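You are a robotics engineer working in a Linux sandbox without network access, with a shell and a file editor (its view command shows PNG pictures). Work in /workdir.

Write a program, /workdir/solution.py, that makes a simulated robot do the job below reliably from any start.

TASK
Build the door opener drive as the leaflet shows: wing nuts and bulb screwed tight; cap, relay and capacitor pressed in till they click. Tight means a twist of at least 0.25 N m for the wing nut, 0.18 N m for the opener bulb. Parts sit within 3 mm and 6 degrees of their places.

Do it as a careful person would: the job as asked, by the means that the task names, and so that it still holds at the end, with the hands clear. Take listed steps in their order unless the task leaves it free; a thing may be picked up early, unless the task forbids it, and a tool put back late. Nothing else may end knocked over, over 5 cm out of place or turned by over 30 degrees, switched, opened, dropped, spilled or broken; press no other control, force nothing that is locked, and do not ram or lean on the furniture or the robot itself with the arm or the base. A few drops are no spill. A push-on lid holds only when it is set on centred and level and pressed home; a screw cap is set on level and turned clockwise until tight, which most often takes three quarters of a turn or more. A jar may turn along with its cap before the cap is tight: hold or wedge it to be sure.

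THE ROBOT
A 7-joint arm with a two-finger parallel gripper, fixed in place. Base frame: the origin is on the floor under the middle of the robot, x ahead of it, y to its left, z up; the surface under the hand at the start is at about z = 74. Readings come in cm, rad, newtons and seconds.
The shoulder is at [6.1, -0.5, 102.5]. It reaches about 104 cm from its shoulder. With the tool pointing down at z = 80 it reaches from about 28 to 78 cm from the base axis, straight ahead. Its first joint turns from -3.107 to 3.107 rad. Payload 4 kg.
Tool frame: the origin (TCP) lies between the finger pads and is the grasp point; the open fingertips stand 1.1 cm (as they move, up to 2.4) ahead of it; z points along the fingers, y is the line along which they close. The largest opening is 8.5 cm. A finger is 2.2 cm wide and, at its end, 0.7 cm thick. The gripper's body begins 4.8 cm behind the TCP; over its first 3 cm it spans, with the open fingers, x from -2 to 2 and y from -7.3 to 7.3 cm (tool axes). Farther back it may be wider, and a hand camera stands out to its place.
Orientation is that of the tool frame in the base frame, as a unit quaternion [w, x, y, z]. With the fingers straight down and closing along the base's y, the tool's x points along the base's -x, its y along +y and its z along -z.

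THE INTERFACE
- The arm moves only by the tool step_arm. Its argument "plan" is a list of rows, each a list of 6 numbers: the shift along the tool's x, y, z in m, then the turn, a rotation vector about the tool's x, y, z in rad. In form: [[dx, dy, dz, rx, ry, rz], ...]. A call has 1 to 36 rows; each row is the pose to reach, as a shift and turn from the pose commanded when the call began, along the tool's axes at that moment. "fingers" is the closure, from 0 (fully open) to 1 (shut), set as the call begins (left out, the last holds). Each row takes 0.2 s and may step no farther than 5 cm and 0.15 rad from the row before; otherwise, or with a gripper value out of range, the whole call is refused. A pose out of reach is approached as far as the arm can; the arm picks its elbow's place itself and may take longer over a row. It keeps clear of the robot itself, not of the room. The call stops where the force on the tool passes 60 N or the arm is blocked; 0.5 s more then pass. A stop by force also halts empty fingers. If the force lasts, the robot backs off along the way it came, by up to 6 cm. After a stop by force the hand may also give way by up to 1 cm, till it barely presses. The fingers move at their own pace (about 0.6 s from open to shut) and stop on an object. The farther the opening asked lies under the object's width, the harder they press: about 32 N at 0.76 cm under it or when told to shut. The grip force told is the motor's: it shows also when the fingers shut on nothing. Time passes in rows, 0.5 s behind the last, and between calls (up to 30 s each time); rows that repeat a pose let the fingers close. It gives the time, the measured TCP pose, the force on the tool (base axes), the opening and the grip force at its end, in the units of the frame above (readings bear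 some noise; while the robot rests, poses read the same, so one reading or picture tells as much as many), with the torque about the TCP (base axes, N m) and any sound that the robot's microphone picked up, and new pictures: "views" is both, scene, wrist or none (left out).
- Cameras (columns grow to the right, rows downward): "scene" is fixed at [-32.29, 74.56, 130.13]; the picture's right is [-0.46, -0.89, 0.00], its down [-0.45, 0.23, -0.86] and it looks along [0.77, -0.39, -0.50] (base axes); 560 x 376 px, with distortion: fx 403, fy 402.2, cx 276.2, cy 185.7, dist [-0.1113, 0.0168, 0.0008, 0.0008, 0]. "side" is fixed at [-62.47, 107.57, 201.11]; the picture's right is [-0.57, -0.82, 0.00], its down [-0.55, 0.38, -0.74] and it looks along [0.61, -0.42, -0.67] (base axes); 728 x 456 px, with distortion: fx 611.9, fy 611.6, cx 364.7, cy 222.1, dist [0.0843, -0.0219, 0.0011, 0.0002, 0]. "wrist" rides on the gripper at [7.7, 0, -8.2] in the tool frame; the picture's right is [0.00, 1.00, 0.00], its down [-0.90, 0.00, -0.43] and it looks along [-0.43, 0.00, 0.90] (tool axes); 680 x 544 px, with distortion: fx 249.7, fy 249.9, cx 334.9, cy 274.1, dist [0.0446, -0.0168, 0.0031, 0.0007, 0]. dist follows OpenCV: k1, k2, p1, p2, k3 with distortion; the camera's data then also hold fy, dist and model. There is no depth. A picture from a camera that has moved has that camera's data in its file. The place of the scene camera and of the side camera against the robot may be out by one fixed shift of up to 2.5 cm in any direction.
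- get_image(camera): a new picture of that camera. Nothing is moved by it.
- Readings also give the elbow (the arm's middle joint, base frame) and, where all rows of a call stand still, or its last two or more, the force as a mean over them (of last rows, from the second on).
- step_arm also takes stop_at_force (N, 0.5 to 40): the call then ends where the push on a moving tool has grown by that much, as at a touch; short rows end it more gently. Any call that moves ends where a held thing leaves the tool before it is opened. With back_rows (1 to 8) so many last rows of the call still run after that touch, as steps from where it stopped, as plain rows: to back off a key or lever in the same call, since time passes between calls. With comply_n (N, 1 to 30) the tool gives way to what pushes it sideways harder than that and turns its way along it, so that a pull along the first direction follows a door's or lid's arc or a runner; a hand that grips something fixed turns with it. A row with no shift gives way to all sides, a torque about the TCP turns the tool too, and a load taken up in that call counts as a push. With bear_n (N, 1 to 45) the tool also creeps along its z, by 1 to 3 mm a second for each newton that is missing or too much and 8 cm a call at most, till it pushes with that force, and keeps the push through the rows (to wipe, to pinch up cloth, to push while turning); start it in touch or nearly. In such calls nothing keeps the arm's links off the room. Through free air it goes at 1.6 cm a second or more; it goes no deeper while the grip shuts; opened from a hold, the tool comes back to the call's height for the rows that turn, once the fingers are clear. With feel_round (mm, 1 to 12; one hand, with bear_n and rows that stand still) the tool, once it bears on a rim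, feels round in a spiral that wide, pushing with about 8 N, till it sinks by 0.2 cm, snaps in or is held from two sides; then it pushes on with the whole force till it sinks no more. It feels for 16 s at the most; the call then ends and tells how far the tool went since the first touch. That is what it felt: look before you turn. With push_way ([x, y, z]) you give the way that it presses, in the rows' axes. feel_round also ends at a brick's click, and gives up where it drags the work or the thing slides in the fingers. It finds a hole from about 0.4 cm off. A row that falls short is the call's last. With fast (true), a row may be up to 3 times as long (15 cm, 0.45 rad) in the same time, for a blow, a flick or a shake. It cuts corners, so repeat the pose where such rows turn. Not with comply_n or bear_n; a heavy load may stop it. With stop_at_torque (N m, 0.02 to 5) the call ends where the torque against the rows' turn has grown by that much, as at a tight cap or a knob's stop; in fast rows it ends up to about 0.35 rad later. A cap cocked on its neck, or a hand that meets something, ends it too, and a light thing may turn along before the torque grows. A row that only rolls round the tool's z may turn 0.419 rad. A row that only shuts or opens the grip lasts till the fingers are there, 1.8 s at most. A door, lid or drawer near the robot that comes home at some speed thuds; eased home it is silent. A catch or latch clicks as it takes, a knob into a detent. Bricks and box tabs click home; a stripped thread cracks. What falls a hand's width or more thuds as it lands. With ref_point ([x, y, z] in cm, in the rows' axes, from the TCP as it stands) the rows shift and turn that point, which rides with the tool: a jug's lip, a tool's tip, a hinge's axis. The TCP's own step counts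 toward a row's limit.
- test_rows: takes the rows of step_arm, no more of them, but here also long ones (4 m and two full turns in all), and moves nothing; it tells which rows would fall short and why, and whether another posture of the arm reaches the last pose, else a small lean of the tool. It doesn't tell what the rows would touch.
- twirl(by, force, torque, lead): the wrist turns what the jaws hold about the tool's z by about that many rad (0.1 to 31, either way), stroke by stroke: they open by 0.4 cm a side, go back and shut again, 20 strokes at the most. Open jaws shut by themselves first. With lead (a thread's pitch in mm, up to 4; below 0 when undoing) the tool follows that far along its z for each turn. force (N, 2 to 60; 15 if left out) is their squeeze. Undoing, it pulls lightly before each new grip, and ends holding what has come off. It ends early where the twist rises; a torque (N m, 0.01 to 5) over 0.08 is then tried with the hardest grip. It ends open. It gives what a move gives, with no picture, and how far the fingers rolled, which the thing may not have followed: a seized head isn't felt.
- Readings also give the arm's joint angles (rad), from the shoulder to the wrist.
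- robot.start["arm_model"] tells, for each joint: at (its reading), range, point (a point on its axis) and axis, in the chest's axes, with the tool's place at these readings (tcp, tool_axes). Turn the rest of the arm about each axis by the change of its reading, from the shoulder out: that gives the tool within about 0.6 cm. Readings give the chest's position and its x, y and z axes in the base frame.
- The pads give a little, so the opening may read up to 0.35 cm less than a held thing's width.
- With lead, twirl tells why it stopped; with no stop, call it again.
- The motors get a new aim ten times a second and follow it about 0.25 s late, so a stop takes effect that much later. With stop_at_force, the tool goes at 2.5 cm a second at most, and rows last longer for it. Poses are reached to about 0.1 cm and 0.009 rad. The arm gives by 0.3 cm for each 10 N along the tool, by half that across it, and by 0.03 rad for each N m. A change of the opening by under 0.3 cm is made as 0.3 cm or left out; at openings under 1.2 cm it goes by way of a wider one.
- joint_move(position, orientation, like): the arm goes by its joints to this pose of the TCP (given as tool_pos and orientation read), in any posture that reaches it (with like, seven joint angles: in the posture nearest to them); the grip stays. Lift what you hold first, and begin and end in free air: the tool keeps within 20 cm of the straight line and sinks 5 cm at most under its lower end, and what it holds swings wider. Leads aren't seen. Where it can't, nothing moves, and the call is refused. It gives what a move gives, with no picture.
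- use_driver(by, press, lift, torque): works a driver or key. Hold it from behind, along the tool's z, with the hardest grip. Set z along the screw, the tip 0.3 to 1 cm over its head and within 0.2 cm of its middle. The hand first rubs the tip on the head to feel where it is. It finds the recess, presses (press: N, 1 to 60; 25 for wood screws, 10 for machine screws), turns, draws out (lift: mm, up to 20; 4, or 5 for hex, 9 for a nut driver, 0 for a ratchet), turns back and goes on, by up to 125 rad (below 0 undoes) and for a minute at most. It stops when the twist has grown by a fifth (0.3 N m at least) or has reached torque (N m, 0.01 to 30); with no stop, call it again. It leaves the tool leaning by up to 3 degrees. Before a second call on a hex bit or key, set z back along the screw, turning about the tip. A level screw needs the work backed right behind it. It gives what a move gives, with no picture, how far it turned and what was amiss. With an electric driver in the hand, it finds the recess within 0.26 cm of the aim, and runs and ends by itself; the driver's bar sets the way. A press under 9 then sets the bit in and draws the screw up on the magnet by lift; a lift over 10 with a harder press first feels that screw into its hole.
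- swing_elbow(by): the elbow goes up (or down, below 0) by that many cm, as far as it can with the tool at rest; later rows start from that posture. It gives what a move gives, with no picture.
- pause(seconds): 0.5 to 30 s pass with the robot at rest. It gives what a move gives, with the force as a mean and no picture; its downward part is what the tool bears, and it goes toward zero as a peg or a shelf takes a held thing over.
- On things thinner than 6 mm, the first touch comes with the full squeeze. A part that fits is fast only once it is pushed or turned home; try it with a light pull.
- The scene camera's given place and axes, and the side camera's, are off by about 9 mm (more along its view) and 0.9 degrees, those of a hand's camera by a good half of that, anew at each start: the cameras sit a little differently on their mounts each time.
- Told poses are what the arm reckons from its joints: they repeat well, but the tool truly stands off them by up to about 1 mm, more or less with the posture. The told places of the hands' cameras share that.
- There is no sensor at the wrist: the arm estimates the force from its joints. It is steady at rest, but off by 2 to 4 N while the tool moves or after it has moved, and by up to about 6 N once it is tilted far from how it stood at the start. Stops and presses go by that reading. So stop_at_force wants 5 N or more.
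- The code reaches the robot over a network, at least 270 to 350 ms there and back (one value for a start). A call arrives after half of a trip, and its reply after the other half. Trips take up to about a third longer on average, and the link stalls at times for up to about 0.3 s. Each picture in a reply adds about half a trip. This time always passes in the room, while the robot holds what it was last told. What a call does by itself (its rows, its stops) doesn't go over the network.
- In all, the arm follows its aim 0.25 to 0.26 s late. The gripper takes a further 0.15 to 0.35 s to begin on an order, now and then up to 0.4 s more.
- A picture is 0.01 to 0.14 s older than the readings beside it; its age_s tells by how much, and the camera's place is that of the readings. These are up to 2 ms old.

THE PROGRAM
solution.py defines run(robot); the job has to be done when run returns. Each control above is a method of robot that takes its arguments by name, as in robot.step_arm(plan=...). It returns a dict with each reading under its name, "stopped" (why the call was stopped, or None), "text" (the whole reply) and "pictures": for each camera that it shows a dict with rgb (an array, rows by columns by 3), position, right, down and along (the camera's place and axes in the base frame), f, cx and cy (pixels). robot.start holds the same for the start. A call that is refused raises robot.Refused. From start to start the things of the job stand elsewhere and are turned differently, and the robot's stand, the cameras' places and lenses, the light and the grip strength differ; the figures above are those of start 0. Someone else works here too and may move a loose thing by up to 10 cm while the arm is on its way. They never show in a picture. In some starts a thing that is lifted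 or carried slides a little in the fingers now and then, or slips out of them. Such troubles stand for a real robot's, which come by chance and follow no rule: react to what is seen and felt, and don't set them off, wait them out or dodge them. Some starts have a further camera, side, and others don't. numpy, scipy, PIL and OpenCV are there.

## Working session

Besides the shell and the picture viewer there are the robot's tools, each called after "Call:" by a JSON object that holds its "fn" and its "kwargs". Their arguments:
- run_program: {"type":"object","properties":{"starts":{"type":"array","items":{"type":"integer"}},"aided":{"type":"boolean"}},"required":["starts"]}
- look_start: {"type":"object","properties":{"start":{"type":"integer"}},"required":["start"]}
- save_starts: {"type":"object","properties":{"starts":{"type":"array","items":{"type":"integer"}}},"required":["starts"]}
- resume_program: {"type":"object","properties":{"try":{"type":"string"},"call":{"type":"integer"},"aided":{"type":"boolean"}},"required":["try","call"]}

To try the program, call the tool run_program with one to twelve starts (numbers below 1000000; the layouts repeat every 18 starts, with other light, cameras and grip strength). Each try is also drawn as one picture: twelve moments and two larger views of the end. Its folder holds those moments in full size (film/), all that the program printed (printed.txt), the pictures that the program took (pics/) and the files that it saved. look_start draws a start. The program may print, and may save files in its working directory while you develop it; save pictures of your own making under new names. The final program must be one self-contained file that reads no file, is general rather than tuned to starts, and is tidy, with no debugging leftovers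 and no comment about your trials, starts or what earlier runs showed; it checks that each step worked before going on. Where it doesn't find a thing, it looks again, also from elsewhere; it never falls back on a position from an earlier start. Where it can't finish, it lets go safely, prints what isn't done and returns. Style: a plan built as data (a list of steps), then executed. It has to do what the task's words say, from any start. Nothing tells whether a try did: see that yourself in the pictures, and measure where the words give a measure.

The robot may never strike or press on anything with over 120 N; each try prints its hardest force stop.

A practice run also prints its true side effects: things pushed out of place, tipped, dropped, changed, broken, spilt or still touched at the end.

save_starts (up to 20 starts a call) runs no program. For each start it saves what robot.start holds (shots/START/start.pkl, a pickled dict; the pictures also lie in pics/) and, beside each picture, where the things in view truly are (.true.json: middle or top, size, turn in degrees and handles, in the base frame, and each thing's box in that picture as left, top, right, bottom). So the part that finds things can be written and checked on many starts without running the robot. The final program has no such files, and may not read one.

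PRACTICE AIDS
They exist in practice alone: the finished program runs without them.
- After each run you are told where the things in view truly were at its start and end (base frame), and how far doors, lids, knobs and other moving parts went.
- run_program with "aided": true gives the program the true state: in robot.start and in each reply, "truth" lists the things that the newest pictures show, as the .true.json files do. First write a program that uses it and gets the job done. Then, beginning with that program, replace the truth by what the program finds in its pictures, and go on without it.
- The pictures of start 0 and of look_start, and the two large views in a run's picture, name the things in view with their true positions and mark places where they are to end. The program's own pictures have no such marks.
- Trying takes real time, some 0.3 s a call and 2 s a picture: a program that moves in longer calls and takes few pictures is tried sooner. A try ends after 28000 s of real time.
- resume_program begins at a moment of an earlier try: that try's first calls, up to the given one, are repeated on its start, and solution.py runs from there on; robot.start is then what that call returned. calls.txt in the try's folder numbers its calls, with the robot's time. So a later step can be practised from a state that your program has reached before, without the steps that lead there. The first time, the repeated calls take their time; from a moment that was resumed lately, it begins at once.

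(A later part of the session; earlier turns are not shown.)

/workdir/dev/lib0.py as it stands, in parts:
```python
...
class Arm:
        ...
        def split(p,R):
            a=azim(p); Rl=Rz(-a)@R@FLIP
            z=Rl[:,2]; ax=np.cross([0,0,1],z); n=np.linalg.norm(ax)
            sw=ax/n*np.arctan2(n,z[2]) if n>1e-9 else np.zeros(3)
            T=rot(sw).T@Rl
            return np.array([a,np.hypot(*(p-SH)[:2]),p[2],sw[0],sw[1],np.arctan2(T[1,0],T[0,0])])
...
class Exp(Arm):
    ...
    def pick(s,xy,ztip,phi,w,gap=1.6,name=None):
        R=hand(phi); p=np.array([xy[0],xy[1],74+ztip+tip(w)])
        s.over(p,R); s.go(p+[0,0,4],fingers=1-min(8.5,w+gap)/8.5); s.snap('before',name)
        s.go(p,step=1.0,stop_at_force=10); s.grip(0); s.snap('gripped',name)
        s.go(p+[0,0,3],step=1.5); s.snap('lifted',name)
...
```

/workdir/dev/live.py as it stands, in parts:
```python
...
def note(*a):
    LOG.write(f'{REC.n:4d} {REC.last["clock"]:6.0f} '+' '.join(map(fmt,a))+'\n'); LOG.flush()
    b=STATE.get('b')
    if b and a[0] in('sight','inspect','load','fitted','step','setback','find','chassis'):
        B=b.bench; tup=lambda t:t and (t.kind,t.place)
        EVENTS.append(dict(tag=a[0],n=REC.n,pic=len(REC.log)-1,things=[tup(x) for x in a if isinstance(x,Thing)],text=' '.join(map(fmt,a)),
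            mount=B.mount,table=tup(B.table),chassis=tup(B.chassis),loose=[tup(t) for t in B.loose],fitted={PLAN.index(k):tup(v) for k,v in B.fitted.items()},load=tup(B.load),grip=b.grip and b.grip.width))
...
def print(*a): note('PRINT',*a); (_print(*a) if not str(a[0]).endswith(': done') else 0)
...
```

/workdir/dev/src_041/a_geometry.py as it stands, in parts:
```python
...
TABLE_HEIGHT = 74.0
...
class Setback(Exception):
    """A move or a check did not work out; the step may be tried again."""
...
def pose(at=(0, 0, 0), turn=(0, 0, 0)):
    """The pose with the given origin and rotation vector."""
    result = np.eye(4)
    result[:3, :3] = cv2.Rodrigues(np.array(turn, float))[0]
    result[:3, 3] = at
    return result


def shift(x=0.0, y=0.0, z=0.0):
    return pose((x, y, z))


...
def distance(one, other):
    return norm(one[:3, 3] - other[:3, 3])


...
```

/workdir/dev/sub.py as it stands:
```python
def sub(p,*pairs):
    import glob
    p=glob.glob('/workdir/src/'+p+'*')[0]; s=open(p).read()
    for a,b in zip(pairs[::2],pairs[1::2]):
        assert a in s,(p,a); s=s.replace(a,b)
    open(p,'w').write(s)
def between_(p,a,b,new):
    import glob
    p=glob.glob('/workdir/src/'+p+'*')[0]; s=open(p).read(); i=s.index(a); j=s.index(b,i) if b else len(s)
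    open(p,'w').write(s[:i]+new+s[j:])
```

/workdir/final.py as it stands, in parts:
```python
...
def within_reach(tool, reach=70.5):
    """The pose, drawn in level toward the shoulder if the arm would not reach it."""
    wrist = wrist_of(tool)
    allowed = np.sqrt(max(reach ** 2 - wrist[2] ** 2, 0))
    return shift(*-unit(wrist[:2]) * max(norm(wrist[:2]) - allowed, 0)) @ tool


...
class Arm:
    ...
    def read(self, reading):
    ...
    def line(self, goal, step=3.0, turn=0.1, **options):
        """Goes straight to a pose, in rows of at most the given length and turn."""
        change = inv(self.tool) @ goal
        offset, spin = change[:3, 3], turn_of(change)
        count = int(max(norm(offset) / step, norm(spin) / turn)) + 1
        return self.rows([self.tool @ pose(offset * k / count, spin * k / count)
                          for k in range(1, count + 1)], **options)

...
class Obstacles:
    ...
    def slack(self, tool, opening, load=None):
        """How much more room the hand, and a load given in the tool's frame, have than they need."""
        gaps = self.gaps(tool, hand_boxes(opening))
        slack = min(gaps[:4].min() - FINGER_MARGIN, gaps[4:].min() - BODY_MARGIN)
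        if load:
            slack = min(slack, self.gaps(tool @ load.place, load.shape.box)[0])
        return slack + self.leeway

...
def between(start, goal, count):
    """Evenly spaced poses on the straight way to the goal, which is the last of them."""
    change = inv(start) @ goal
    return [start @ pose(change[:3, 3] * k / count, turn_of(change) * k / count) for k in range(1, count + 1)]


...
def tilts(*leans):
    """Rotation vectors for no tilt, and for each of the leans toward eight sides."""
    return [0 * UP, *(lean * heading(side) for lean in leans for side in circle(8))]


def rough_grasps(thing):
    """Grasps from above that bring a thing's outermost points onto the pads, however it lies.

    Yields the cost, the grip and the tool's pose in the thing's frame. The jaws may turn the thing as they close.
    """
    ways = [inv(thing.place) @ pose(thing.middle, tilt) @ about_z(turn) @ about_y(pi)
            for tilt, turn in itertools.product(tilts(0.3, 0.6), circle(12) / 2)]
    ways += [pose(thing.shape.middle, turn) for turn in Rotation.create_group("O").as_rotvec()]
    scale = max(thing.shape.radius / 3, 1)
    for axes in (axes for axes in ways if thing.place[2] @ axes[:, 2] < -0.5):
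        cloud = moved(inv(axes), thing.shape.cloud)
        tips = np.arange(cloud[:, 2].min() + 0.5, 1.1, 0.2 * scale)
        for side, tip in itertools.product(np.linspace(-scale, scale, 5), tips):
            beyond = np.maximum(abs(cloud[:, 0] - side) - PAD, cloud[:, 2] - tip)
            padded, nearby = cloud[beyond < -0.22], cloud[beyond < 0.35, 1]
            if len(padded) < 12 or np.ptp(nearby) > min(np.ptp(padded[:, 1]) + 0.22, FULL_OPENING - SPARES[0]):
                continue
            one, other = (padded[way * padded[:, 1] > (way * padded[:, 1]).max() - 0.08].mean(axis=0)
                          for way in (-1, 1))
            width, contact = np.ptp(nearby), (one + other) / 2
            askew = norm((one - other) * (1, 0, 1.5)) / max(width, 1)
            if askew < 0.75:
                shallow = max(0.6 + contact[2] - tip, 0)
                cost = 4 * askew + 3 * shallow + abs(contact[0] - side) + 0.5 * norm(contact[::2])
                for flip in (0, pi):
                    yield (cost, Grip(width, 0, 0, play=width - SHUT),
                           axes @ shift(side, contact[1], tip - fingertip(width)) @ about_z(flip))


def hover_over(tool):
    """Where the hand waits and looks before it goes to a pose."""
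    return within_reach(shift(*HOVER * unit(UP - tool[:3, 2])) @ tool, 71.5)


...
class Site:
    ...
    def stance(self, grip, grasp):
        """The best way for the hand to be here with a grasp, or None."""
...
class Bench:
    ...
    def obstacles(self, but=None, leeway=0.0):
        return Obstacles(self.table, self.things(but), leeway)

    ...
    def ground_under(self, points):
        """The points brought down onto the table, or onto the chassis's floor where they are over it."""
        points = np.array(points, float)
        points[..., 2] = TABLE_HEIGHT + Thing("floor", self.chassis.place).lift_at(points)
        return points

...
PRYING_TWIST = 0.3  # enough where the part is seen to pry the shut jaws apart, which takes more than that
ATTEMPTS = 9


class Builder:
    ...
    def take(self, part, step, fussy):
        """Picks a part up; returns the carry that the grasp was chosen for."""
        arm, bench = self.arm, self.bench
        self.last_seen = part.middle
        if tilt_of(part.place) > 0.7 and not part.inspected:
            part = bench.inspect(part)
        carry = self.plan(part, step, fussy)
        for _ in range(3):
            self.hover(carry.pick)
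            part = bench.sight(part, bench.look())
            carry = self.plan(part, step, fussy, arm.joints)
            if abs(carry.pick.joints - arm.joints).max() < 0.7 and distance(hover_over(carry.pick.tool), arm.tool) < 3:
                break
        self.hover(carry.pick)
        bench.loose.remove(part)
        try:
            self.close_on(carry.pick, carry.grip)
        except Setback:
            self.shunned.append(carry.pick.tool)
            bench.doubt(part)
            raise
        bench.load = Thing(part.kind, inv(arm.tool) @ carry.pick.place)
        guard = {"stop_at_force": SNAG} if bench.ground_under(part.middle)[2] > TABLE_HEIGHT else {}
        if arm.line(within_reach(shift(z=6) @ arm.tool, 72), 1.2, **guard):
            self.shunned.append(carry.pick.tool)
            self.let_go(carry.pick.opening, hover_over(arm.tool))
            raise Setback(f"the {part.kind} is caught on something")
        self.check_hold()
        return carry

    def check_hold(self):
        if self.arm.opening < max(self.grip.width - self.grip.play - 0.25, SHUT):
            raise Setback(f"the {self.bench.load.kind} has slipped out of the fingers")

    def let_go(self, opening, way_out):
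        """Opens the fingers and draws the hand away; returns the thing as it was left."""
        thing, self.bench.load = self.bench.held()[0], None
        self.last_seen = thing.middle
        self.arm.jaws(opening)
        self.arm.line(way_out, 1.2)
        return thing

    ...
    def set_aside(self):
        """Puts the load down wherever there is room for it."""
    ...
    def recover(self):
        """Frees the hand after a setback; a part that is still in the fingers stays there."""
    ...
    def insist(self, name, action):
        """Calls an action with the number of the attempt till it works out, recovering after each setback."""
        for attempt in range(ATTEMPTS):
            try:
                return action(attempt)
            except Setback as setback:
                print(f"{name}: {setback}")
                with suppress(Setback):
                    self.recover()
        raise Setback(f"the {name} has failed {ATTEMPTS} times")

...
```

```bash
cd /workdir; cat src/g_room.py; cat src/i_bench.py; tr -d '\0' < /tmp/c1.txt
```

```text
# ----------------------------------------------------------------------------------- keeping clear

FINGER_MARGIN, BODY_MARGIN, TRAVEL_MARGIN = 0.12, 0.45, 1.3


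class Obstacles:
    """The table, the robot's own stand and some things, to keep the hand clear of."""

    def __init__(self, table, things, leeway=0.0):
        self.onto_table = inv(table.place)
        self.floors = [thing for thing in things if thing.kind == "floor"]
        self.leeway = leeway  # by how much the margins may be cut
        clouds = [moved(table.place, [(x, 0, 0) for x in np.arange(-70, 70, 0.7)])]
        for thing in things:
            cloud = moved(thing.place, thing.shape.cloud)
            clouds.append(cloud - 0.8 * thing.place[:3, 1] + 0.5 * UP if thing.kind == "leaflet" else cloud)
        self.points = np.vstack(clouds).astype(np.float32)

    @cached_property
    def tree(self):
        return cKDTree(self.points)

    def lift_at(self, points):
        """How much higher than the table the ground is under some points."""
        return sum(floor.lift_at(points) for floor in self.floors)

    def block(self, tools, opening):
        """A quick test of many tool poses: in which of them a fingertip is plainly in an obstacle."""
        probes = [(x, side * (opening / 2 + 0.375), fingertip(opening) - back, 1)
                  for x in (-0.7, 0, 0.7) for side in (-1, 1) for back in (0.375, 1.1)]
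        points = np.einsum("nij,kj->nki", tools[:, :3], probes)
        return np.isfinite(self.tree.query(points, distance_upper_bound=0.49 - self.leeway)[0]).any(axis=1)

    def gaps(self, place, boxes):
        """For boxes given in a frame, the distance of each from the nearest obstacle, up to 4 cm."""
        points = moved(inv(place), self.points)
        near = ((points > boxes.min(axis=(0, 1)) - 4) & (points < boxes.max(axis=(0, 1)) + 4)).all(axis=1)
        tips = moved(place, corners(boxes))
        _, inward, height = np.moveaxis(moved(self.onto_table, tips), -1, 0)
        height -= self.lift_at(tips)
        own_foot = norm(tips[..., :2], axis=-1) < np.where((height < 8) | (tips[..., 0] < 0), 23, 12)
        return np.minimum(np.minimum(box_gaps(boxes, points[near]), 4),
                          np.where(own_foot, -1, np.maximum(height, -inward)).min(axis=1))

    def slack(self, tool, opening, load=None):
        """How much more room the hand, and a load given in the tool's frame, have than they need."""
        gaps = self.gaps(tool, hand_boxes(opening))
        slack = min(gaps[:4].min() - FINGER_MARGIN, gaps[4:].min() - BODY_MARGIN)
        if load:
            slack = min(slack, self.gaps(tool @ load.place, load.shape.box)[0])
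        return slack + self.leeway

    def clear(self, tools, opening, load=None, margin=0.0):
        return all(self.slack(tool, opening, load) > margin for tool in tools)


def between(start, goal, count):
    """Evenly spaced poses on the straight way to the goal, which is the last of them."""
    change = inv(start) @ goal
    return [start @ pose(change[:3, 3] * k / count, turn_of(change) * k / count) for k in range(1, count + 1)]


def nearest_posture(tool, joints):
    options = postures(tool, [*SWIVELS, joints[2]])
    return min(options, key=lambda option: abs(option - joints).sum(), default=None)


def sweep(leave, arrive):
    """Tool poses on the straight way between two postures, in an order that samples all of it early."""
    count = int((abs(arrive - leave) @ (8, 8, 4, 6, 3, 4, 2)) * 3) + 3
    shares = np.linspace(0, 1, count)[np.argsort(np.arange(count) * 0.618 % 1), None]
    return tool_poses(leave + (arrive - leave) * shares)


def route(obstacles, start, joints, goal, like, opening, load):
    """A clear way between two poses: how far to rise first, and the postures to swing through before coming down.

    Where a straight swing is not clear, or sags toward the table, the upper arm is raised halfway.
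    """
    rises = sorted(itertools.product((0, 3, 6, 10, 15, 22), repeat=2), key=lambda pair: pair[0] + 1.1 * pair[1])
    lowest = min(start[2, 3], goal[2, 3], TABLE_HEIGHT + 14) - 1.5
    for floor, hump, (first_rise, last_rise) in itertools.product((lowest, 0), (0, 0.4, 0.8, 1.2), rises):
        top = within_reach(shift(z=first_rise) @ start) if first_rise else start
        over = within_reach(shift(z=last_rise) @ goal) if last_rise else goal
        leave, arrive = nearest_posture(top, joints) if first_rise else joints, nearest_posture(over, like)
        if leave is None or arrive is None:
            continue
        way = [(leave + arrive) / 2 - hump * np.eye(7)[1], arrive] if hump else [arrive]
        tools = np.vstack([sweep(*leg) for leg in zip([leave, *way], way)])
        if (tools[:, 2, 3].min() > floor and obstacles.clear(tools, opening, load, TRAVEL_MARGIN)
                and obstacles.clear(between(over, goal, last_rise // 2), opening, load)
                and obstacles.clear(between(start, top, first_rise // 2)[1:], opening, load, -0.3)):
            return top if first_rise else None, way
    raise Setback("there is no clear way")


# --------------------------------------------------------------------------- knowing where things are

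# Pictures to take, in the chassis's frame: the point looked at, the camera's place, and the
# directions (in degrees) in which the picture's top may lie.
OVERVIEWS = [((x, y), (0.9 * x, y - 2, 36), (-90, 90))
             for x, y in ((0, -5), (30, -10), (42, 2), (28, 18), (-28, 16), (-32, -6))]
LEAFLET_VIEWS = [((x, 24), (x, 6, 38), (90,)) for x in (-12, 12)]
CLOSE_VIEWS = [((0, 0), (0, -14, 25), (-90,)), ((0, 0), (-10, -2, 27), (180,)),
               ((0, 0), (0, 3, 27), (90,)), ((0, 0), (10, -2, 27), (0,))]
FURTHER_VIEWS = [((x, y), (0.9 * x, y - 8, 32), (90,)) for x, y in ((36, 30), (54, -4), (0, 14), (-36, 30), (-52, -4))]

# What lies about, the most striking first, so that the plainer things are sought among fewer.
INVENTORY = ["board", "gear", "bulb", "capacitor", "relay", "cap", "bearing", "bearing", "bridge", "jig", "stand",
             "sprocket", "nut", "nut", "spacer"]
STUCK = 0.4  # how far short of its seat a part has to stop to count as stuck
SEAT_MATCH = 0.45  # the least merit with which a lost part is believed to be at its seat
CHASSIS_MATCH = 0.5  # the least share of the chassis's outline that has to be seen where it is expected


class Bench:
    """What is known about the things on the table, and the moving and looking that it comes from."""

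    def __init__(self, arm):
        self.arm = arm
        pictures, hand = arm.reading["pictures"], Thing(hand_outline(arm.opening), arm.tool)
        self.first_views = [View(picture, hand=hand) for picture in pictures.values()]
        self.lens = inv(arm.tool) @ View(pictures["wrist"]).told
        self.mount = np.eye(4)
        self.table = self.chassis = None
        self.loose = []
        self.fitted = {}  # by step, in the chassis's frame
        self.load = None  # in the tool's frame
        self.baseline = []  # close views of the chassis before the step, each with the pose that it had
        self.doubted = []  # things that were not there at a closer look

    def built(self, but=None):
        """The chassis and the parts in it."""
        parts = [Thing("floor", np.eye(4)), *(part for step, part in self.fitted.items() if step != but)]
        return [self.chassis, *(part.carried(self.chassis.place) for part in parts)] if self.chassis else []

    def things(self, but=None):
        return self.built(but) + [thing for thing in self.loose if thing is not but]

    def spare(self, step):
        """The loose parts that a step may use."""
        return [thing for thing in self.loose if thing.kind == step.kind]

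    def lacks(self, step):
        """Whether a part of the step's kind has been lost."""
        return len(self.spare(step)) < sum(other.kind == step.kind and other not in self.fitted for other in PLAN)

    def seat(self, step):
        """The pose to which the hand has to bring a step's part."""
        shafts = [part for part in self.fitted.values() if part.kind == "shaft" and step.kind in KEYED]
        keyed = about_z(yaw_of(shafts[0].place) if shafts else 0)
        return self.chassis.place @ shift(*step.spot, step.set_down) @ keyed

    def held(self):
        return [self.load.carried(self.arm.tool)] if self.load else []

    def obstacles(self, but=None, leeway=0.0):
        return Obstacles(self.table, self.things(but), leeway)

    def travel(self, goal, like):
        """Takes the hand, and what it holds, to a pose and to the posture nearest to the given one."""
        arm, obstacles = self.arm, self.obstacles()
        posture = nearest_posture(goal, like)
        near = posture is not None and abs(posture - arm.joints).max() < 0.5
        if not (near and obstacles.clear(between(arm.tool, goal, 12), arm.opening, self.load, 0.5)):
            top, way = route(obstacles, arm.tool, arm.joints, goal, like, arm.opening, self.load)
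            if top is not None:
                arm.line(top)
            for joints in way:
                arm.swing(joints)
        if arm.line(goal):
            raise Setback(f"the arm was stopped: {arm.stopped}")

    def look(self):
        """A view from where the hand is, with its colours taken against the table's."""
        arm = self.arm
        arm.rows([arm.tool], views="wrist")
        view = View(arm.reading["pictures"]["wrist"], self.mount, Thing(hand_outline(arm.opening), arm.tool))
        self.balance(view)
        return view

    def balance(self, view):
        bare = view.colours[::4, ::4][view.cover(self.things() + self.held(), self.table)[::4, ::4] > 0]
        if len(bare):
            view.colours -= np.median(bare, axis=0)

    def look_from(self, tools):
        """A view from the handiest of some poses of the hand, or None if it can be in none of them."""
        arm, obstacles = self.arm, self.obstacles()
        options = [(strain(joints)[0] + 0.15 * abs(joints - arm.joints).sum(), tool, joints) for tool in tools
                   if norm(wrist_of(tool)) < 70.5 and obstacles.slack(tool, arm.opening, self.load) > 2
                   for joints in postures(tool)]
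        if not options:
            return None
        self.travel(*min(options, key=first)[1:])
        return self.look()

    def look_at(self, target, eye, sides=circle(12)):
        """A view of a point from the eye's place, or from as near to it as the arm gets."""
        for at in eye + np.arange(0, 45, 2)[:, None] * unit((SHOULDER - eye) * (1, 1, 0)):
            cameras = [frame(at, target - at, -heading(side)) @ about_x(-0.35) for side in sides]
            view = self.look_from(cameras @ inv(self.lens))
            if view:
                return view
        raise Setback("there is no place to look from")

    def tour(self, stations, higher=0.0):
        place = self.chassis.place
        return [self.look_at(moved(place, (*target, 0)), moved(place, eye) + higher * UP,
                             yaw_of(place) + np.radians(sides)) for target, eye, sides in stations]

    def look_round(self, point, height, aside=8):
        """Views of a point from three sides."""
        toward_robot = np.arctan2(*(SHOULDER - point)[1::-1])
        for side in (0, -1.8, 1.8):
            yield self.look_at(point, point + height * UP + aside * heading(toward_robot + side))

    def table_top(self):
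        return level_grid(self.table.place, (-66, 66), (1, 60))

    def ground_under(self, points):
        """The points brought down onto the table, or onto the chassis's floor where they are over it."""
        points = np.array(points, float)
        points[..., 2] = TABLE_HEIGHT + Thing("floor", self.chassis.place).lift_at(points)
        return points

    def is_aloft(self, thing):
        return thing.bottom > self.ground_under(thing.middle)[2] + 1.2

    def layers(self, views, others, materials=tuple(COLOURS)):
        """For each view its colours, with the chassis's bare floor made to look like the table.

        A fourth channel tells which pixels count: not those of the other things' faces that have the given materials.
        """
        layers, floor = {}, Thing("floor", self.chassis.place)
        for view in views:
            free = view.cover([thing for thing in others if thing.kind != "floor"], self.table, materials)
            layers[view], inside = np.dstack([view.colours, free]), (free > 0) & view.onto(floor)
            if inside.any():
                bare = norm((view.colours - np.median(view.colours[inside], axis=0)) / (0.33, 0.22, 0.08), axis=2) < 1
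                layers[view][inside & bare, :3] = COLOURS["table"][:3]
        return layers

    def table_layers(self, views):
        """Layers in which only the table counts, and what lies on it unknown."""
        return {view: np.dstack([view.colours, view.cover(self.things(), self.table)]) for view in views}

    def memorise(self):
        """Takes close views of the chassis as it is now, to tell later what has fallen into it."""
        views = self.tour(CLOSE_VIEWS)
        for view in views:
            self.sight_chassis(view)
        self.baseline = [(self.chassis.place, view) for view in views]

    def changes(self, materials):
        """Layers of the baseline's views, taken anew, in which all that has stayed the same looks like the table."""
        layers, plane = {}, square(8, 8) + 1.5 * UP
        for surveyed, before in self.baseline:
            view = self.look_from([within_reach(self.chassis.place @ inv(surveyed) @ before.hand.place, 70.4)])
            if view:
                self.sight_chassis(view)
                layers[view] = np.dstack([view.colours, view.cover(self.things()[2:], self.table, materials)])
                same = ~view.changed(before, moved(self.chassis.place, plane), moved(surveyed, plane))
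                layers[view][same, :3] = COLOURS["table"][:3]
        return layers

    def find_chassis(self, views, height=41):
        """Finds the chassis roughly in the views, then looks at the likeliest places from a height."""
        grid, yaws = level_grid(shift(z=TABLE_HEIGHT + 1), (-30, 100), (-95, 95), 1.0), circle(72)[:36]
        scores = sum(np.maximum(pattern_scores("chassis", [view], (), grid, yaws), 0) for view in views)
        for _ in range(6):
            spot = best_cell(scores, grid, yaws)[:3, 3]
            scores[:, norm(grid - spot, axis=2) < 14] = 0
            view = self.look_at(spot, spot + height * UP)
            near = level_grid(shift(*spot), (-35, 35), (-35, 35))
            rough = shift(z=-1) @ best_cell(pattern_scores("chassis", [view], (), near, yaws), near, yaws)
            fits = [refine(Thing("chassis", rough @ about_z(turn)), [view], UNSURE, reaches=(9, 6, 4, 3, 2))
                    for turn in (0, pi)]
            merit, chassis = max(((edge_match(fit, [view]), fit) for fit in fits), key=first)
            note("chassis", merit, [edge_match(fit, [view]) for fit in fits])
< truncated lines 283-290 >
...VIEWS):
            views = views + self.tour(stations)
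            rough = best_cell(pattern_scores(kind, views, self.things(), grid, yaws), grid, yaws)
            thing = refine(Thing(kind, rough), views, FLAT, blockers=[self.chassis], reaches=(8, 5, 3, 2))
            note(kind, edge_match(thing, views, [self.chassis]))
            if edge_match(thing, views, [self.chassis]) > 0.35:
                break
        return thing

    def survey(self, higher):
        """Finds the chassis, calibrates the camera on it, and finds all else, looking from so much higher up."""
        self.table, self.mount = Thing("table", shift(y=-200, z=TABLE_HEIGHT)), np.eye(4)
        self.find_chassis(self.first_views, 41 + higher)
        self.table, self.loose = Thing("table", self.chassis.place @ shift(y=-20)), []
        wide_views, close_views = self.tour(OVERVIEWS + LEAFLET_VIEWS, higher), self.tour(CLOSE_VIEWS, higher)
        views = wide_views + close_views
        self.chassis, self.mount = calibrate(self.chassis, views)
        note("calibrated", [edge_match(self.chassis, [view]) for view in views])
        if min(edge_match(self.chassis, [view]) for view in close_views) < CHASSIS_MATCH:
            raise Setback("the camera cannot be calibrated")
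        self.baseline = [(self.chassis.place, view) for view in close_views]
        self.table = self.find_furniture("table", wide_views, level_grid(self.chassis.place, (-100, 100), (-45, 45)),
                                         np.radians(np.arange(-12, 13, 2)))
        self.loose = [self.find_furniture("leaflet", wide_views, level_grid(self.chassis.place, (-45, 45), (10, 50)),
                                          np.radians(np.arange(-45, 46, 2.5)))]
        missing = self.find(INVENTORY, views)
        if missing:
            self.find(missing, views + self.tour(FURTHER_VIEWS))
        for thing in list(self.loose):
            if thing.kind == "stand":
                self.loose.append(Thing("shaft", thing.place @ shift(z=0.5)))
            elif thing.kind == "bridge" and thing.place[2, 3] > TABLE_HEIGHT + 0.5:
                self.loose.append(Thing("rest", on_table(thing.place)))

    def find(self, kinds, views):
        """Searches the views for things of the given kinds on the table; returns the kinds that are not there."""
        layers, missing = self.table_layers(views), []
        for kind in kinds:
            merit, thing = most_credible(search(kind, layers, self.things(), self.table_top()), ())
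            note("find", kind, merit, thing)
            if merit < KINDS[kind].least:
                missing.append(kind)
                continue
            self.loose.append(thing)
            for view, layer in layers.items():
                layer[..., 3] *= view.cover([thing])
        return missing

    def find_again(self, step, spot):
        """Looks for a step's part that has gone from a spot, in the likeliest places first."""
        places = [self.find_in_chassis, self.find_near]
        if (abs(moved(inv(self.chassis.place), spot)[:2]) > (20, 13)).any():
            places.reverse()
        for look in (self.find_in_stand, self.find_at_seat, *places, self.find_anywhere):
            with suppress(Setback):
                if look(step, spot):
                    return
        raise Setback(f"the {step.kind} cannot be found")

    def find_in_stand(self, step, _):
        """Looks for the shaft upright in its stand."""
        stands = [thing for thing in self.loose if thing.kind == "stand" and step.kind == "shaft"]
        if not stands:
            return None
        shaft = Thing("shaft", stands[0].place @ shift(z=0.5))
        self.loose.append(shaft)
        return self.sight(shaft, next(self.look_round(shaft.middle, 16, 10)))

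    def find_at_seat(self, step, spot):
        """Looks for a step's part in its seat, where it then counts as set in, and caught above it."""
        seat, others = self.seat(step), self.things()
        if norm((spot - seat[:3, 3])[:2]) > 12:
            return None
        layers = self.layers(list(self.look_round(Thing(step.kind, seat).middle, 20, 11)), [])
        guesses = [Thing(step.kind, seat @ shift(z=height - step.set_down) @ about_z(spin))
                   for height in np.arange(step.home, step.entry + 0.3, 0.3)
                   for spin in (KINDS[step.kind].facings(UP) if step.screwed else [0])]
        thing = max(guesses, key=lambda guess: looks_of(guess, layers, others))
        level = refine(thing, layers, SEATED, blockers=others)
        fits = [(looks_of(level, layers, others), level), leaning_fit(thing, layers, others)]
        if 0.25 < fits[1][0] and fits[0][0] < max(fits[1][0], 0.65):
            fits.append(polished([fits[1][1], *free_guesses(step.kind, thing.middle, layers, others)], layers, others))
        merit, thing = most_credible(fits, self.doubted)
        note("find", "at seat", merit, thing, [*layers][-1], [float(merit) for merit, _ in fits], (inv(seat) @ thing.place)[:3, 3])
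        if merit < SEAT_MATCH:
            return None
        if thing is level and thing.place[2, 3] < seat[2, 3] + STUCK:
            self.record(step, thing, (inv(self.chassis.place) @ thing.place)[2, 3] if step.screwed else step.home)
        else:
            self.loose.append(replace(as_before(thing, level), inspected=True))
        return thing

    def find_in_chassis(self, step, _):
        """Looks for a step's part among what has changed in and round the chassis."""
        layers, others = self.changes(KINDS[step.kind].look_alikes), self.things()
        level = level_grid(self.chassis.place, (-21, 21), (-14, 14))
        if step.kind == "shaft":
            return self.follow_up(search_shaft(layers, others, self.ground_under(level)), layers)
        fits = search(step.kind, layers, others, self.ground_under(level))
        return self.follow_up(fits + search_aloft(step.kind, layers, others, level), layers)

    def find_near(self, step, spot):
        """Looks for a step's part on the table round a spot."""
        ground = np.array([*spot[:2], TABLE_HEIGHT])
        views, grid = list(self.look_round(ground, 30)), level_grid(shift(*ground), (-18, 18), (-18, 18))
        return self.follow_up(search(step.kind, self.table_layers(views), self.things(), grid))

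    def find_anywhere(self, step, _):
        """Looks for a step's part all over the table."""
        views = []
        for stations in (OVERVIEWS + LEAFLET_VIEWS, FURTHER_VIEWS):
            views += self.tour(stations)
            with suppress(Setback):
                return self.follow_up(search(step.kind, self.table_layers(views), self.things(), self.table_top()))
        return None

    def follow_up(self, fits, changes=None):
        """Inspects the most credible of some fits; returns the thing, or raises a setback if it is none."""
        merit, thing = most_credible(fits, self.doubted)
        note("find", "in chassis" if changes else "on table", merit, thing, [float(merit) for merit, _ in fits])
        if not thing or merit < 0.7 * KINDS[thing.kind].least:
            raise Setback("nothing like the part is there")
        self.loose.append(as_before(thing, Thing(thing.kind, np.eye(4))))
        return self.inspect(self.loose[-1], changes)

    def revise(self, thing, merit, seen, strictness=1.0):
        """Puts what has been seen in the place of a loose thing; raises a setback if the match is too poor."""
        self.loose.remove(thing)
        if merit < strictness * KINDS[thing.kind].least:
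            self.doubt(thing)
            raise Setback(f"the {thing.kind} is not where it was thought to be")
        self.loose.append(as_before(seen, thing))
        return self.loose[-1]

    def inspect(self, thing, changes=None):
        """Looks closely at a loose thing from three sides to tell how it lies; returns it as it is.

        Layers of changes, where there are such, tell more by their colours than the new views do.
        """
        others, ground = self.things(thing), self.ground_under(thing.middle)
        traits, views = KINDS[thing.kind], list(self.look_round(thing.middle, 15 + thing.shape.radius, 9))
        layers = dict.fromkeys(views) | changes if changes else self.layers(views, others, traits.look_alikes)
        fits = [polished([thing, *free_guesses(thing.kind, thing.middle, layers, others)], layers, others)]
        if not changes and not self.is_aloft(thing):
            layers = self.layers(views, others)
        fits += [settle(lying_at(thing.kind, ground, [up]), layers, others, 1.6) for up in traits.rests]
        fits.append(settle([thing], layers, others, 1.2))
        if changes:  # shadows count among them, and draw a fit by colours aside
            fits += [combed(lying_at(thing.kind, ground, [up]), layers, others) for up in traits.rests]
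        merit, seen = most_credible(fits, self.doubted)
        note("inspect", thing.kind, merit, seen, views[-1], [float(merit) for merit, _ in fits])
        return self.revise(thing, merit, replace(seen, inspected=True), 0.85)

    def sight(self, thing, view):
        """Corrects a loose thing's place and turn from a close view; returns it as it is now."""
        others, traits = self.things(thing), KINDS[thing.kind]
        if thing.kind == "shaft" and tilt_of(thing.place) < 0.3:
            seen = thing
            for stand in others:
                if stand.kind == "stand" and distance(stand.place, thing.place) < 2:
                    found = refine(stand, [view], FLAT, blockers=[thing], reaches=(9, 6, 4, 2))
                    seen = thing.carried(found.place @ inv(stand.place))
            seen = shaft_as_seen(seen, view, others)
            merit = edge_match(seen, [view], others) + 0.15  # its sides mirror what is round it
        else:
            layers = self.layers([view], [] if self.is_aloft(thing) else others)
            merit, seen = settle([thing], layers, others, 1.2)
            if traits.spread == FLAT:
                guesses = [thing.turned(turn) for turn in traits.facings(thing.place[2, :3])]
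                merit, seen = max((merit + 0.02, seen), settle(guesses, layers, others, 1.6), key=first)
            if thing.kind in KEYED and tilt_of(seen.place) < 0.1:
                seen = refine(best_spin(seen, [view], others), [view], FLAT, blockers=others, reaches=(2, 1.5))
            elif thing.views and (thing.inspected or traits.spread != FLAT or tilt_of(thing.place) > 1):
                # One view tells little about a lean, so earlier ones count too unless this one speaks against them.
                unmoved = refine(thing, [view, *thing.views], traits.spread, blockers=others)
                unmoved = refine(unmoved, [view], SLID, blockers=others, reaches=(2, 1.5))
                match = edge_match(unmoved, [view], others)
                if match > 0.9 * edge_match(seen, [view], others):
                    merit, seen = max(merit, 0.6 * match), unmoved
        note("sight", thing.kind, merit, seen, view)
        return self.revise(thing, merit, seen, 0.6 if thing.inspected and norm(seen.middle - thing.middle) < 0.4 else 1)

    def sight_chassis(self, view):
        """Corrects the chassis's pose from a view; finds it anew and raises a setback if it has gone."""
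        blockers = self.built()[2:] + self.held()
        chassis = refine(self.chassis, [view], FLAT, blockers=blockers)
        merit = edge_match(chassis, [view], blockers)
        note("chassis", merit, (inv(self.chassis.place) @ chassis.place)[:2, 3], np.degrees(yaw_of(inv(self.chassis.place) @ chassis.place)))
        if merit < 0.3:
            spot = self.chassis.place[:3, 3]
            self.find_chassis([self.look_at(spot, spot + 41 * UP)])
            raise Setback("the chassis has been moved")
        self.chassis = chassis

    def sight_load(self, view):
        """Corrects the pose of the thing in the fingers from a view; returns whether it is seen there."""
        tool = self.arm.tool
        pads = tool @ shift(z=fingertip(self.arm.opening) - 0.5)
        seen = in_hand_as_seen(self.held()[0], view, pads)
        note("load", edge_match(seen, [view]), seen, view, inv(pads) @ seen.place @ inv(self.held()[0].place) @ pads)
        if not is_there(seen, view, 0.5):
            return False
        self.load = seen.carried(inv(tool))
        return True

    def record(self, step, part, height):
        """Takes a step's part to be in its seat at some height, and checks that by sight."""
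        self.fitted[step] = Thing(step.kind, spun_like(shift(*step.spot, height), inv(self.chassis.place) @ part.place))
        self.sight_fitted(step)

    def doubt(self, thing):
        self.doubted.append(replace(thing, views=()))

    def unfit(self, step):
        """Takes a step's part to be lost, though it was thought to be in its seat."""
        self.doubt(self.fitted.pop(step).carried(self.chassis.place))

    def take_as_upside_down(self, step):
        """Counts a part in its seat among the loose ones again, as standing on its head."""
        thing = self.fitted.pop(step).carried(self.chassis.place)
        self.loose.append(replace(thing.turned(pi, thing.place[:3, 0]), inspected=True))

    def sight_fitted(self, step):
        """Measures a part in its seat, from more sides if need be; raises a setback if it is not there."""
        point = self.fitted[step].carried(self.chassis.place).middle
        for view in itertools.chain([self.look()], self.look_round(point, 22)):
            self.sight_chassis(view)
            for earlier, part in self.fitted.items():
                if part.kind == "shaft" and step.spot == BOSS and step.kind != "cap":
                    shaft = shaft_as_seen(part.carried(self.chassis.place), view, self.built(earlier))
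                    self.fitted[earlier] = shaft.carried(inv(self.chassis.place))
                    note("shaft", shaft)
            thing, others = self.fitted[step].carried(self.chassis.place), self.built(step)
            if step.kind == "nut":
                thing = best_spin(thing, [view], others)
            if step.kind != "shaft":
                thing = refine(thing, [view], SEATED, blockers=others, reaches=(2, 1.5, 1.5))
            note("fitted", step, edge_match(thing, [view], others), thing, view, (inv(self.chassis.place) @ thing.place)[:3, 3] - (*step.spot, step.home))
            if is_there(thing, view, 0.68, others):
                self.fitted[step] = thing.carried(inv(self.chassis.place))
                return
        self.unfit(step)
        raise Setback(f"the {step.kind} is not seen in its seat")
sprocket:180 89s r75 w4.0:30>22/128 w4.0:55>43/34 w2.4:0>0/0 | r66 w4.0:30>22/128 w4.0:38>56/34 w2.4:0>0/0 | r54 w4.0:23>29/128 w4.0:38>56/34 w2.4:0>0/0
sprocket:180 92s r69 w4.0:30>22/128 w4.0:38>56/34 w2.4:0>0/0 | r55 w4.0:30>22/128 w4.0:40>57/34 w2.4:0>0/0 | r49 w4.0:37>15/128 w4.0:40>57/34 w2.4:0>0/0 | r83 w4.0:30>24/128 w4.0:38>56/34 w2.4:0>0/0
```

```bash
cd /workdir; cat > /tmp/e.py <<'E'
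exec(open('/workdir/dev/sub.py').read())
sub('h_','''def rough_grasps(thing):''','''def way_up(obstacles, tool, opening, load):
    """The pose to lift a load to: straight up, or slanting where that keeps it from brushing something."""
    def room(goal):
        return np.clip(min(obstacles.slack(place, opening, load) for place in between(tool, goal, 6)), 0, 0.5)

    return max((within_reach(shift(*6 * pose(turn=tilt)[:3, 2]) @ tool, 72) for tilt in tilts(0.25, 0.5)), key=room)


def rough_grasps(thing):''')
sub('l_','''        guard = {"stop_at_force": SNAG} if bench.ground_under(part.middle)[2] > TABLE_HEIGHT else {}
        if arm.line(within_reach(shift(z=6) @ arm.tool, 72), 1.2, **guard):
            self.shunned.append(carry.pick.tool)
            self.let_go(carry.pick.opening, hover_over(arm.tool))
            raise Setback(f"the {part.kind} is caught on something")
        self.check_hold()
        return carry
''','''        self.lift(part, carry.pick)
        self.check_hold()
        return carry

    def lift(self, part, stance):
        """Lifts the part that has been gripped; out of the chassis, by the freest way and feeling for snags."""
        arm, bench = self.arm, self.bench
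        if bench.ground_under(part.middle)[2] > TABLE_HEIGHT:
            caught = arm.line(way_up(bench.obstacles(), arm.tool, arm.opening, bench.load), 1.2, stop_at_force=SNAG)
        else:
            caught = arm.line(within_reach(shift(z=6) @ arm.tool, 72), 1.2)
        if caught:
            self.shunned.append(stance.tool)
            if distance(arm.tool, stance.tool) > 1:
                arm.line(stance.tool, 0.5, stop_at_force=TOUCH)
                bench.loose.append(part)
            self.let_go(stance.opening, hover_over(arm.tool))
            raise Setback(f"the {part.kind} is caught on something")
''')
E
python /tmp/e.py; sed -n 1,112p src/a_geometry.py | head -60; grep -n "def within_reach" -A10 src/*.py; tr -d '\0' < /tmp/c1.txt
```

```text
"""Builds the door opener drive in the order of its leaflet.

The wrist camera is calibrated on the chassis, and every thing is found by matching a model of its
shape and colours to the pictures. PLAN lists the steps; each one is carried out, checked by sight
and by feel, and tried again where the check fails.

Lengths are in cm, angles in rad, and poses are 4 x 4 matrices in the robot's base frame.
"""
import itertools
import re
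from contextlib import suppress
from dataclasses import dataclass, replace
from functools import cache, cached_property
from math import cos, pi, radians, sin
from operator import itemgetter

import cv2
import numpy as np
from numpy.linalg import inv, norm
from scipy.spatial import cKDTree
from scipy.spatial.transform import Rotation

TABLE_HEIGHT = 74.0
UP = np.array([0.0, 0.0, 1.0])
first = itemgetter(0)


class Setback(Exception):
    """A move or a check did not work out; the step may be tried again."""


# ---------------------------------------------------------------------------------------- geometry

def unit(vectors):
    return vectors / np.maximum(norm(vectors, axis=-1, keepdims=True), 1e-12)


def wrap(angle, period=2 * pi):
    return (angle + period / 2) % period - period / 2


def pose(at=(0, 0, 0), turn=(0, 0, 0)):
    """The pose with the given origin and rotation vector."""
    result = np.eye(4)
    result[:3, :3] = cv2.Rodrigues(np.array(turn, float))[0]
    result[:3, 3] = at
    return result


def shift(x=0.0, y=0.0, z=0.0):
    return pose((x, y, z))


def about_x(angle):
    return pose(turn=(angle, 0, 0))


def about_y(angle):
    return pose(turn=(0, angle, 0))

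src/b_hand.py:73:def within_reach(tool, reach=70.5):
src/b_hand.py-74-    """The pose, drawn in level toward the shoulder if the arm would not reach it."""
src/b_hand.py-75-    wrist = wrist_of(tool)
src/b_hand.py-76-    allowed = np.sqrt(max(reach ** 2 - wrist[2] ** 2, 0))
src/b_hand.py-77-    return shift(*-unit(wrist[:2]) * max(norm(wrist[:2]) - allowed, 0)) @ tool
src/b_hand.py-78-
src/b_hand.py-79-
src/b_hand.py-80-def fingertip(opening):
src/b_hand.py-81-    """How far the fingertips stand ahead of the TCP."""
src/b_hand.py-82-    return np.sqrt(5.6 ** 2 - (opening / 2 - 0.6) ** 2) - 3.147
src/b_hand.py-83-
sprocket:180 89s r75 w4.0:30>22/128 w4.0:55>43/34 w2.4:0>0/0 | r66 w4.0:30>22/128 w4.0:38>56/34 w2.4:0>0/0 | r54 w4.0:23>29/128 w4.0:38>56/34 w2.4:0>0/0
sprocket:180 92s r69 w4.0:30>22/128 w4.0:38>56/34 w2.4:0>0/0 | r55 w4.0:30>22/128 w4.0:40>57/34 w2.4:0>0/0 | r49 w4.0:37>15/128 w4.0:40>57/34 w2.4:0>0/0 | r83 w4.0:30>24/128 w4.0:38>56/34 w2.4:0>0/0
```

```bash
cd /workdir; pkill -f chain.py; (timeout 570 python dev/chain.py 2 1 table sprocket:128 sprocket:128 sprocket:128 > /tmp/c1.txt 2>&1 &) ; timeout 570 python dev/chain.py 1 1 table gear:180 gear:90 gear:180 gear:90 gear:180 bridge:90 bulb:r0 board:r2 > /tmp/c2.txt; cat /tmp/c1.txt /tmp/c2.txt
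```

```text
sprocket:128 35s r54 w4.0:55>43/34 w2.4:0>0/0
sprocket:128 76s r58 w4.0:1>1/128 w4.0:38>56/34 w2.4:0>0/0
sprocket:128 29s r70 w4.0:60>50/17 w2.4:0>0/0
gear:180 87s r61 w6.3:45>45/90 w2.58:68>22/0
gear:90 3s r32 w6.3:45>45/0 w2.58:0>0/0
gear:180 121s r57 w6.3:68>27/90 w2.58:68>22/0
gear:90 66s r85 w6.3:30>30/90 w2.58:68>22/0
gear:180 47s r69 w6.3:52>38/90 w2.58:68>22/0
bridge:90 1s r48 R0.7:0c1.2>28/62 w3.56:0>0/0
bulb:r0 1s r71 w4.5:42>38/0
board:r2 1s r88 R2.0:34c6.6>34/65 w6.05:57>8/0
```

```bash
cd /workdir; cat solution.py; grep -n "def lift\b" -A18 src/l_builder.py; grep -n "def way_up" -A8 src/h_grasp.py; grep -n '"cap"' src/cc_kinds.py; ps aux | grep -c chain.py
```

```text
RESUME=None; STOP=None
SEED=4; TIMES=1; MODES=['hover']; DROP="bearing sprocket cap".split(); BUT=['lower bearing']
exec(open('/workdir/dev/live.py').read())
104:    def lift(self, part, stance):
105-        """Lifts the part that has been gripped; out of the chassis, by the freest way and feeling for snags."""
106-        arm, bench = self.arm, self.bench
107-        if bench.ground_under(part.middle)[2] > TABLE_HEIGHT:
108-            caught = arm.line(way_up(bench.obstacles(), arm.tool, arm.opening, bench.load), 1.2, stop_at_force=SNAG)
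109-        else:
110-            caught = arm.line(within_reach(shift(z=6) @ arm.tool, 72), 1.2)
111-        if caught:
112-            self.shunned.append(stance.tool)
113-            if distance(arm.tool, stance.tool) > 1:
114-                arm.line(stance.tool, 0.5, stop_at_force=TOUCH)
115-                bench.loose.append(part)
116-            self.let_go(stance.opening, hover_over(arm.tool))
117-            raise Setback(f"the {part.kind} is caught on something")
118-
119-    def check_hold(self):
120-        if self.arm.opening < max(self.grip.width - self.grip.play - 0.25, SHUT):
121-            raise Setback(f"the {self.bench.load.kind} has slipped out of the fingers")
122-
60:def way_up(obstacles, tool, opening, load):
61-    """The pose to lift a load to: straight up, or slanting where that keeps it from brushing something."""
62-    def room(goal):
63-        return np.clip(min(obstacles.slack(place, opening, load) for place in between(tool, goal, 6)), 0, 0.5)
64-
65-    return max((within_reach(shift(*6 * pose(turn=tilt)[:3, 2]) @ tool, 72) for tilt in tilts(0.25, 0.5)), key=room)
66-
67-
68-def rough_grasps(thing):
86:    "cap": Kind("red", 2, 1.3, tipped(0, 90, 180), (Grip(1.76, 1.0, 0.55),), (Grip(1.76, 0.55, 0.5),), clarity=0.6),
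1
```

```bash
cd /workdir; cat > /tmp/e.py <<'E'
exec(open('/workdir/dev/sub.py').read())
sub('l_','''ATTEMPTS = 9
''','''ATTEMPTS = 9
TROUBLES = (Setback, ValueError, LookupError, cv2.error)  # the others come from fits that have too little to go on
''','''            except Setback as setback:
                print(f"{name}: {setback}")
                note("setback", attempt)
                with suppress(Setback):
                    self.recover()''','''            except TROUBLES as trouble:
                print(f"{name}: {trouble}")
                note("setback", attempt, *[] if isinstance(trouble, Setback) else ["BUG", traceback.format_exc()[-140:]])
                with suppress(*TROUBLES):
                    self.recover()''','''        with suppress(Setback):
            if self.bench.load:
                self.set_aside()''','''        with suppress(*TROUBLES):
            if self.bench.load:
                self.set_aside()''')
E
python /tmp/e.py; cat > solution.py <<'E'
RESUME=None; STOP=None
SEED=4; TIMES=1; MODES=['hover']; DROP="bearing sprocket cap".split(); BUT=['lower bearing']
exec(open('/workdir/dev/live.py').read())
E
python dev/build.py | tail -5; cat dev/build.py
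```

```text
used once: []
lines 2506 long: []
"""build /workdir/final.py from src (notes stripped); with 'install' also copy to solution.py"""
import glob,re,ast,sys,collections,shutil
text=''.join(open(f).read() for f in sorted(glob.glob('/workdir/src/*.py')))
text=''.join(l for l in text.splitlines(True) if not l.lstrip().startswith('note('))
open('/workdir/final.py','w').write(text)
tree=ast.parse(text)
words=collections.Counter(re.findall(r'[A-Za-z_]\w*',re.sub(r'#.*','',text)))
defined=set()
for n in ast.walk(tree):
    if isinstance(n,(ast.FunctionDef,ast.ClassDef)): defined.add(n.name)
    if isinstance(n,ast.Name) and isinstance(n.ctx,ast.Store): defined.add(n.id)
    if isinstance(n,ast.Attribute) and isinstance(n.ctx,ast.Store): defined.add(n.attr)
    if isinstance(n,ast.alias): defined.add(n.asname or n.name)
    if isinstance(n,ast.arg): defined.add(n.arg)
print('used once:',sorted(d for d in defined if words[d]<2))
for f in ast.walk(tree):
    if isinstance(f,ast.FunctionDef):
        st={n.id for n in ast.walk(f) if isinstance(n,ast.Name) and isinstance(n.ctx,ast.Store)}|{a.arg for a in f.args.args}
        ld={n.id for n in ast.walk(f) if isinstance(n,ast.Name) and isinstance(n.ctx,ast.Load)}
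        if st-ld-{'_','self'}: print('unused in',f.name,st-ld-{'_','self'})
print('lines',text.count('\n'),'long:',[(i+1,len(l)) for i,l in enumerate(text.splitlines()) if len(l)>120])
assert 'note(' not in text and 'truth' not in text
if 'install' in sys.argv: shutil.copy('/workdir/final.py','/workdir/solution.py')
```

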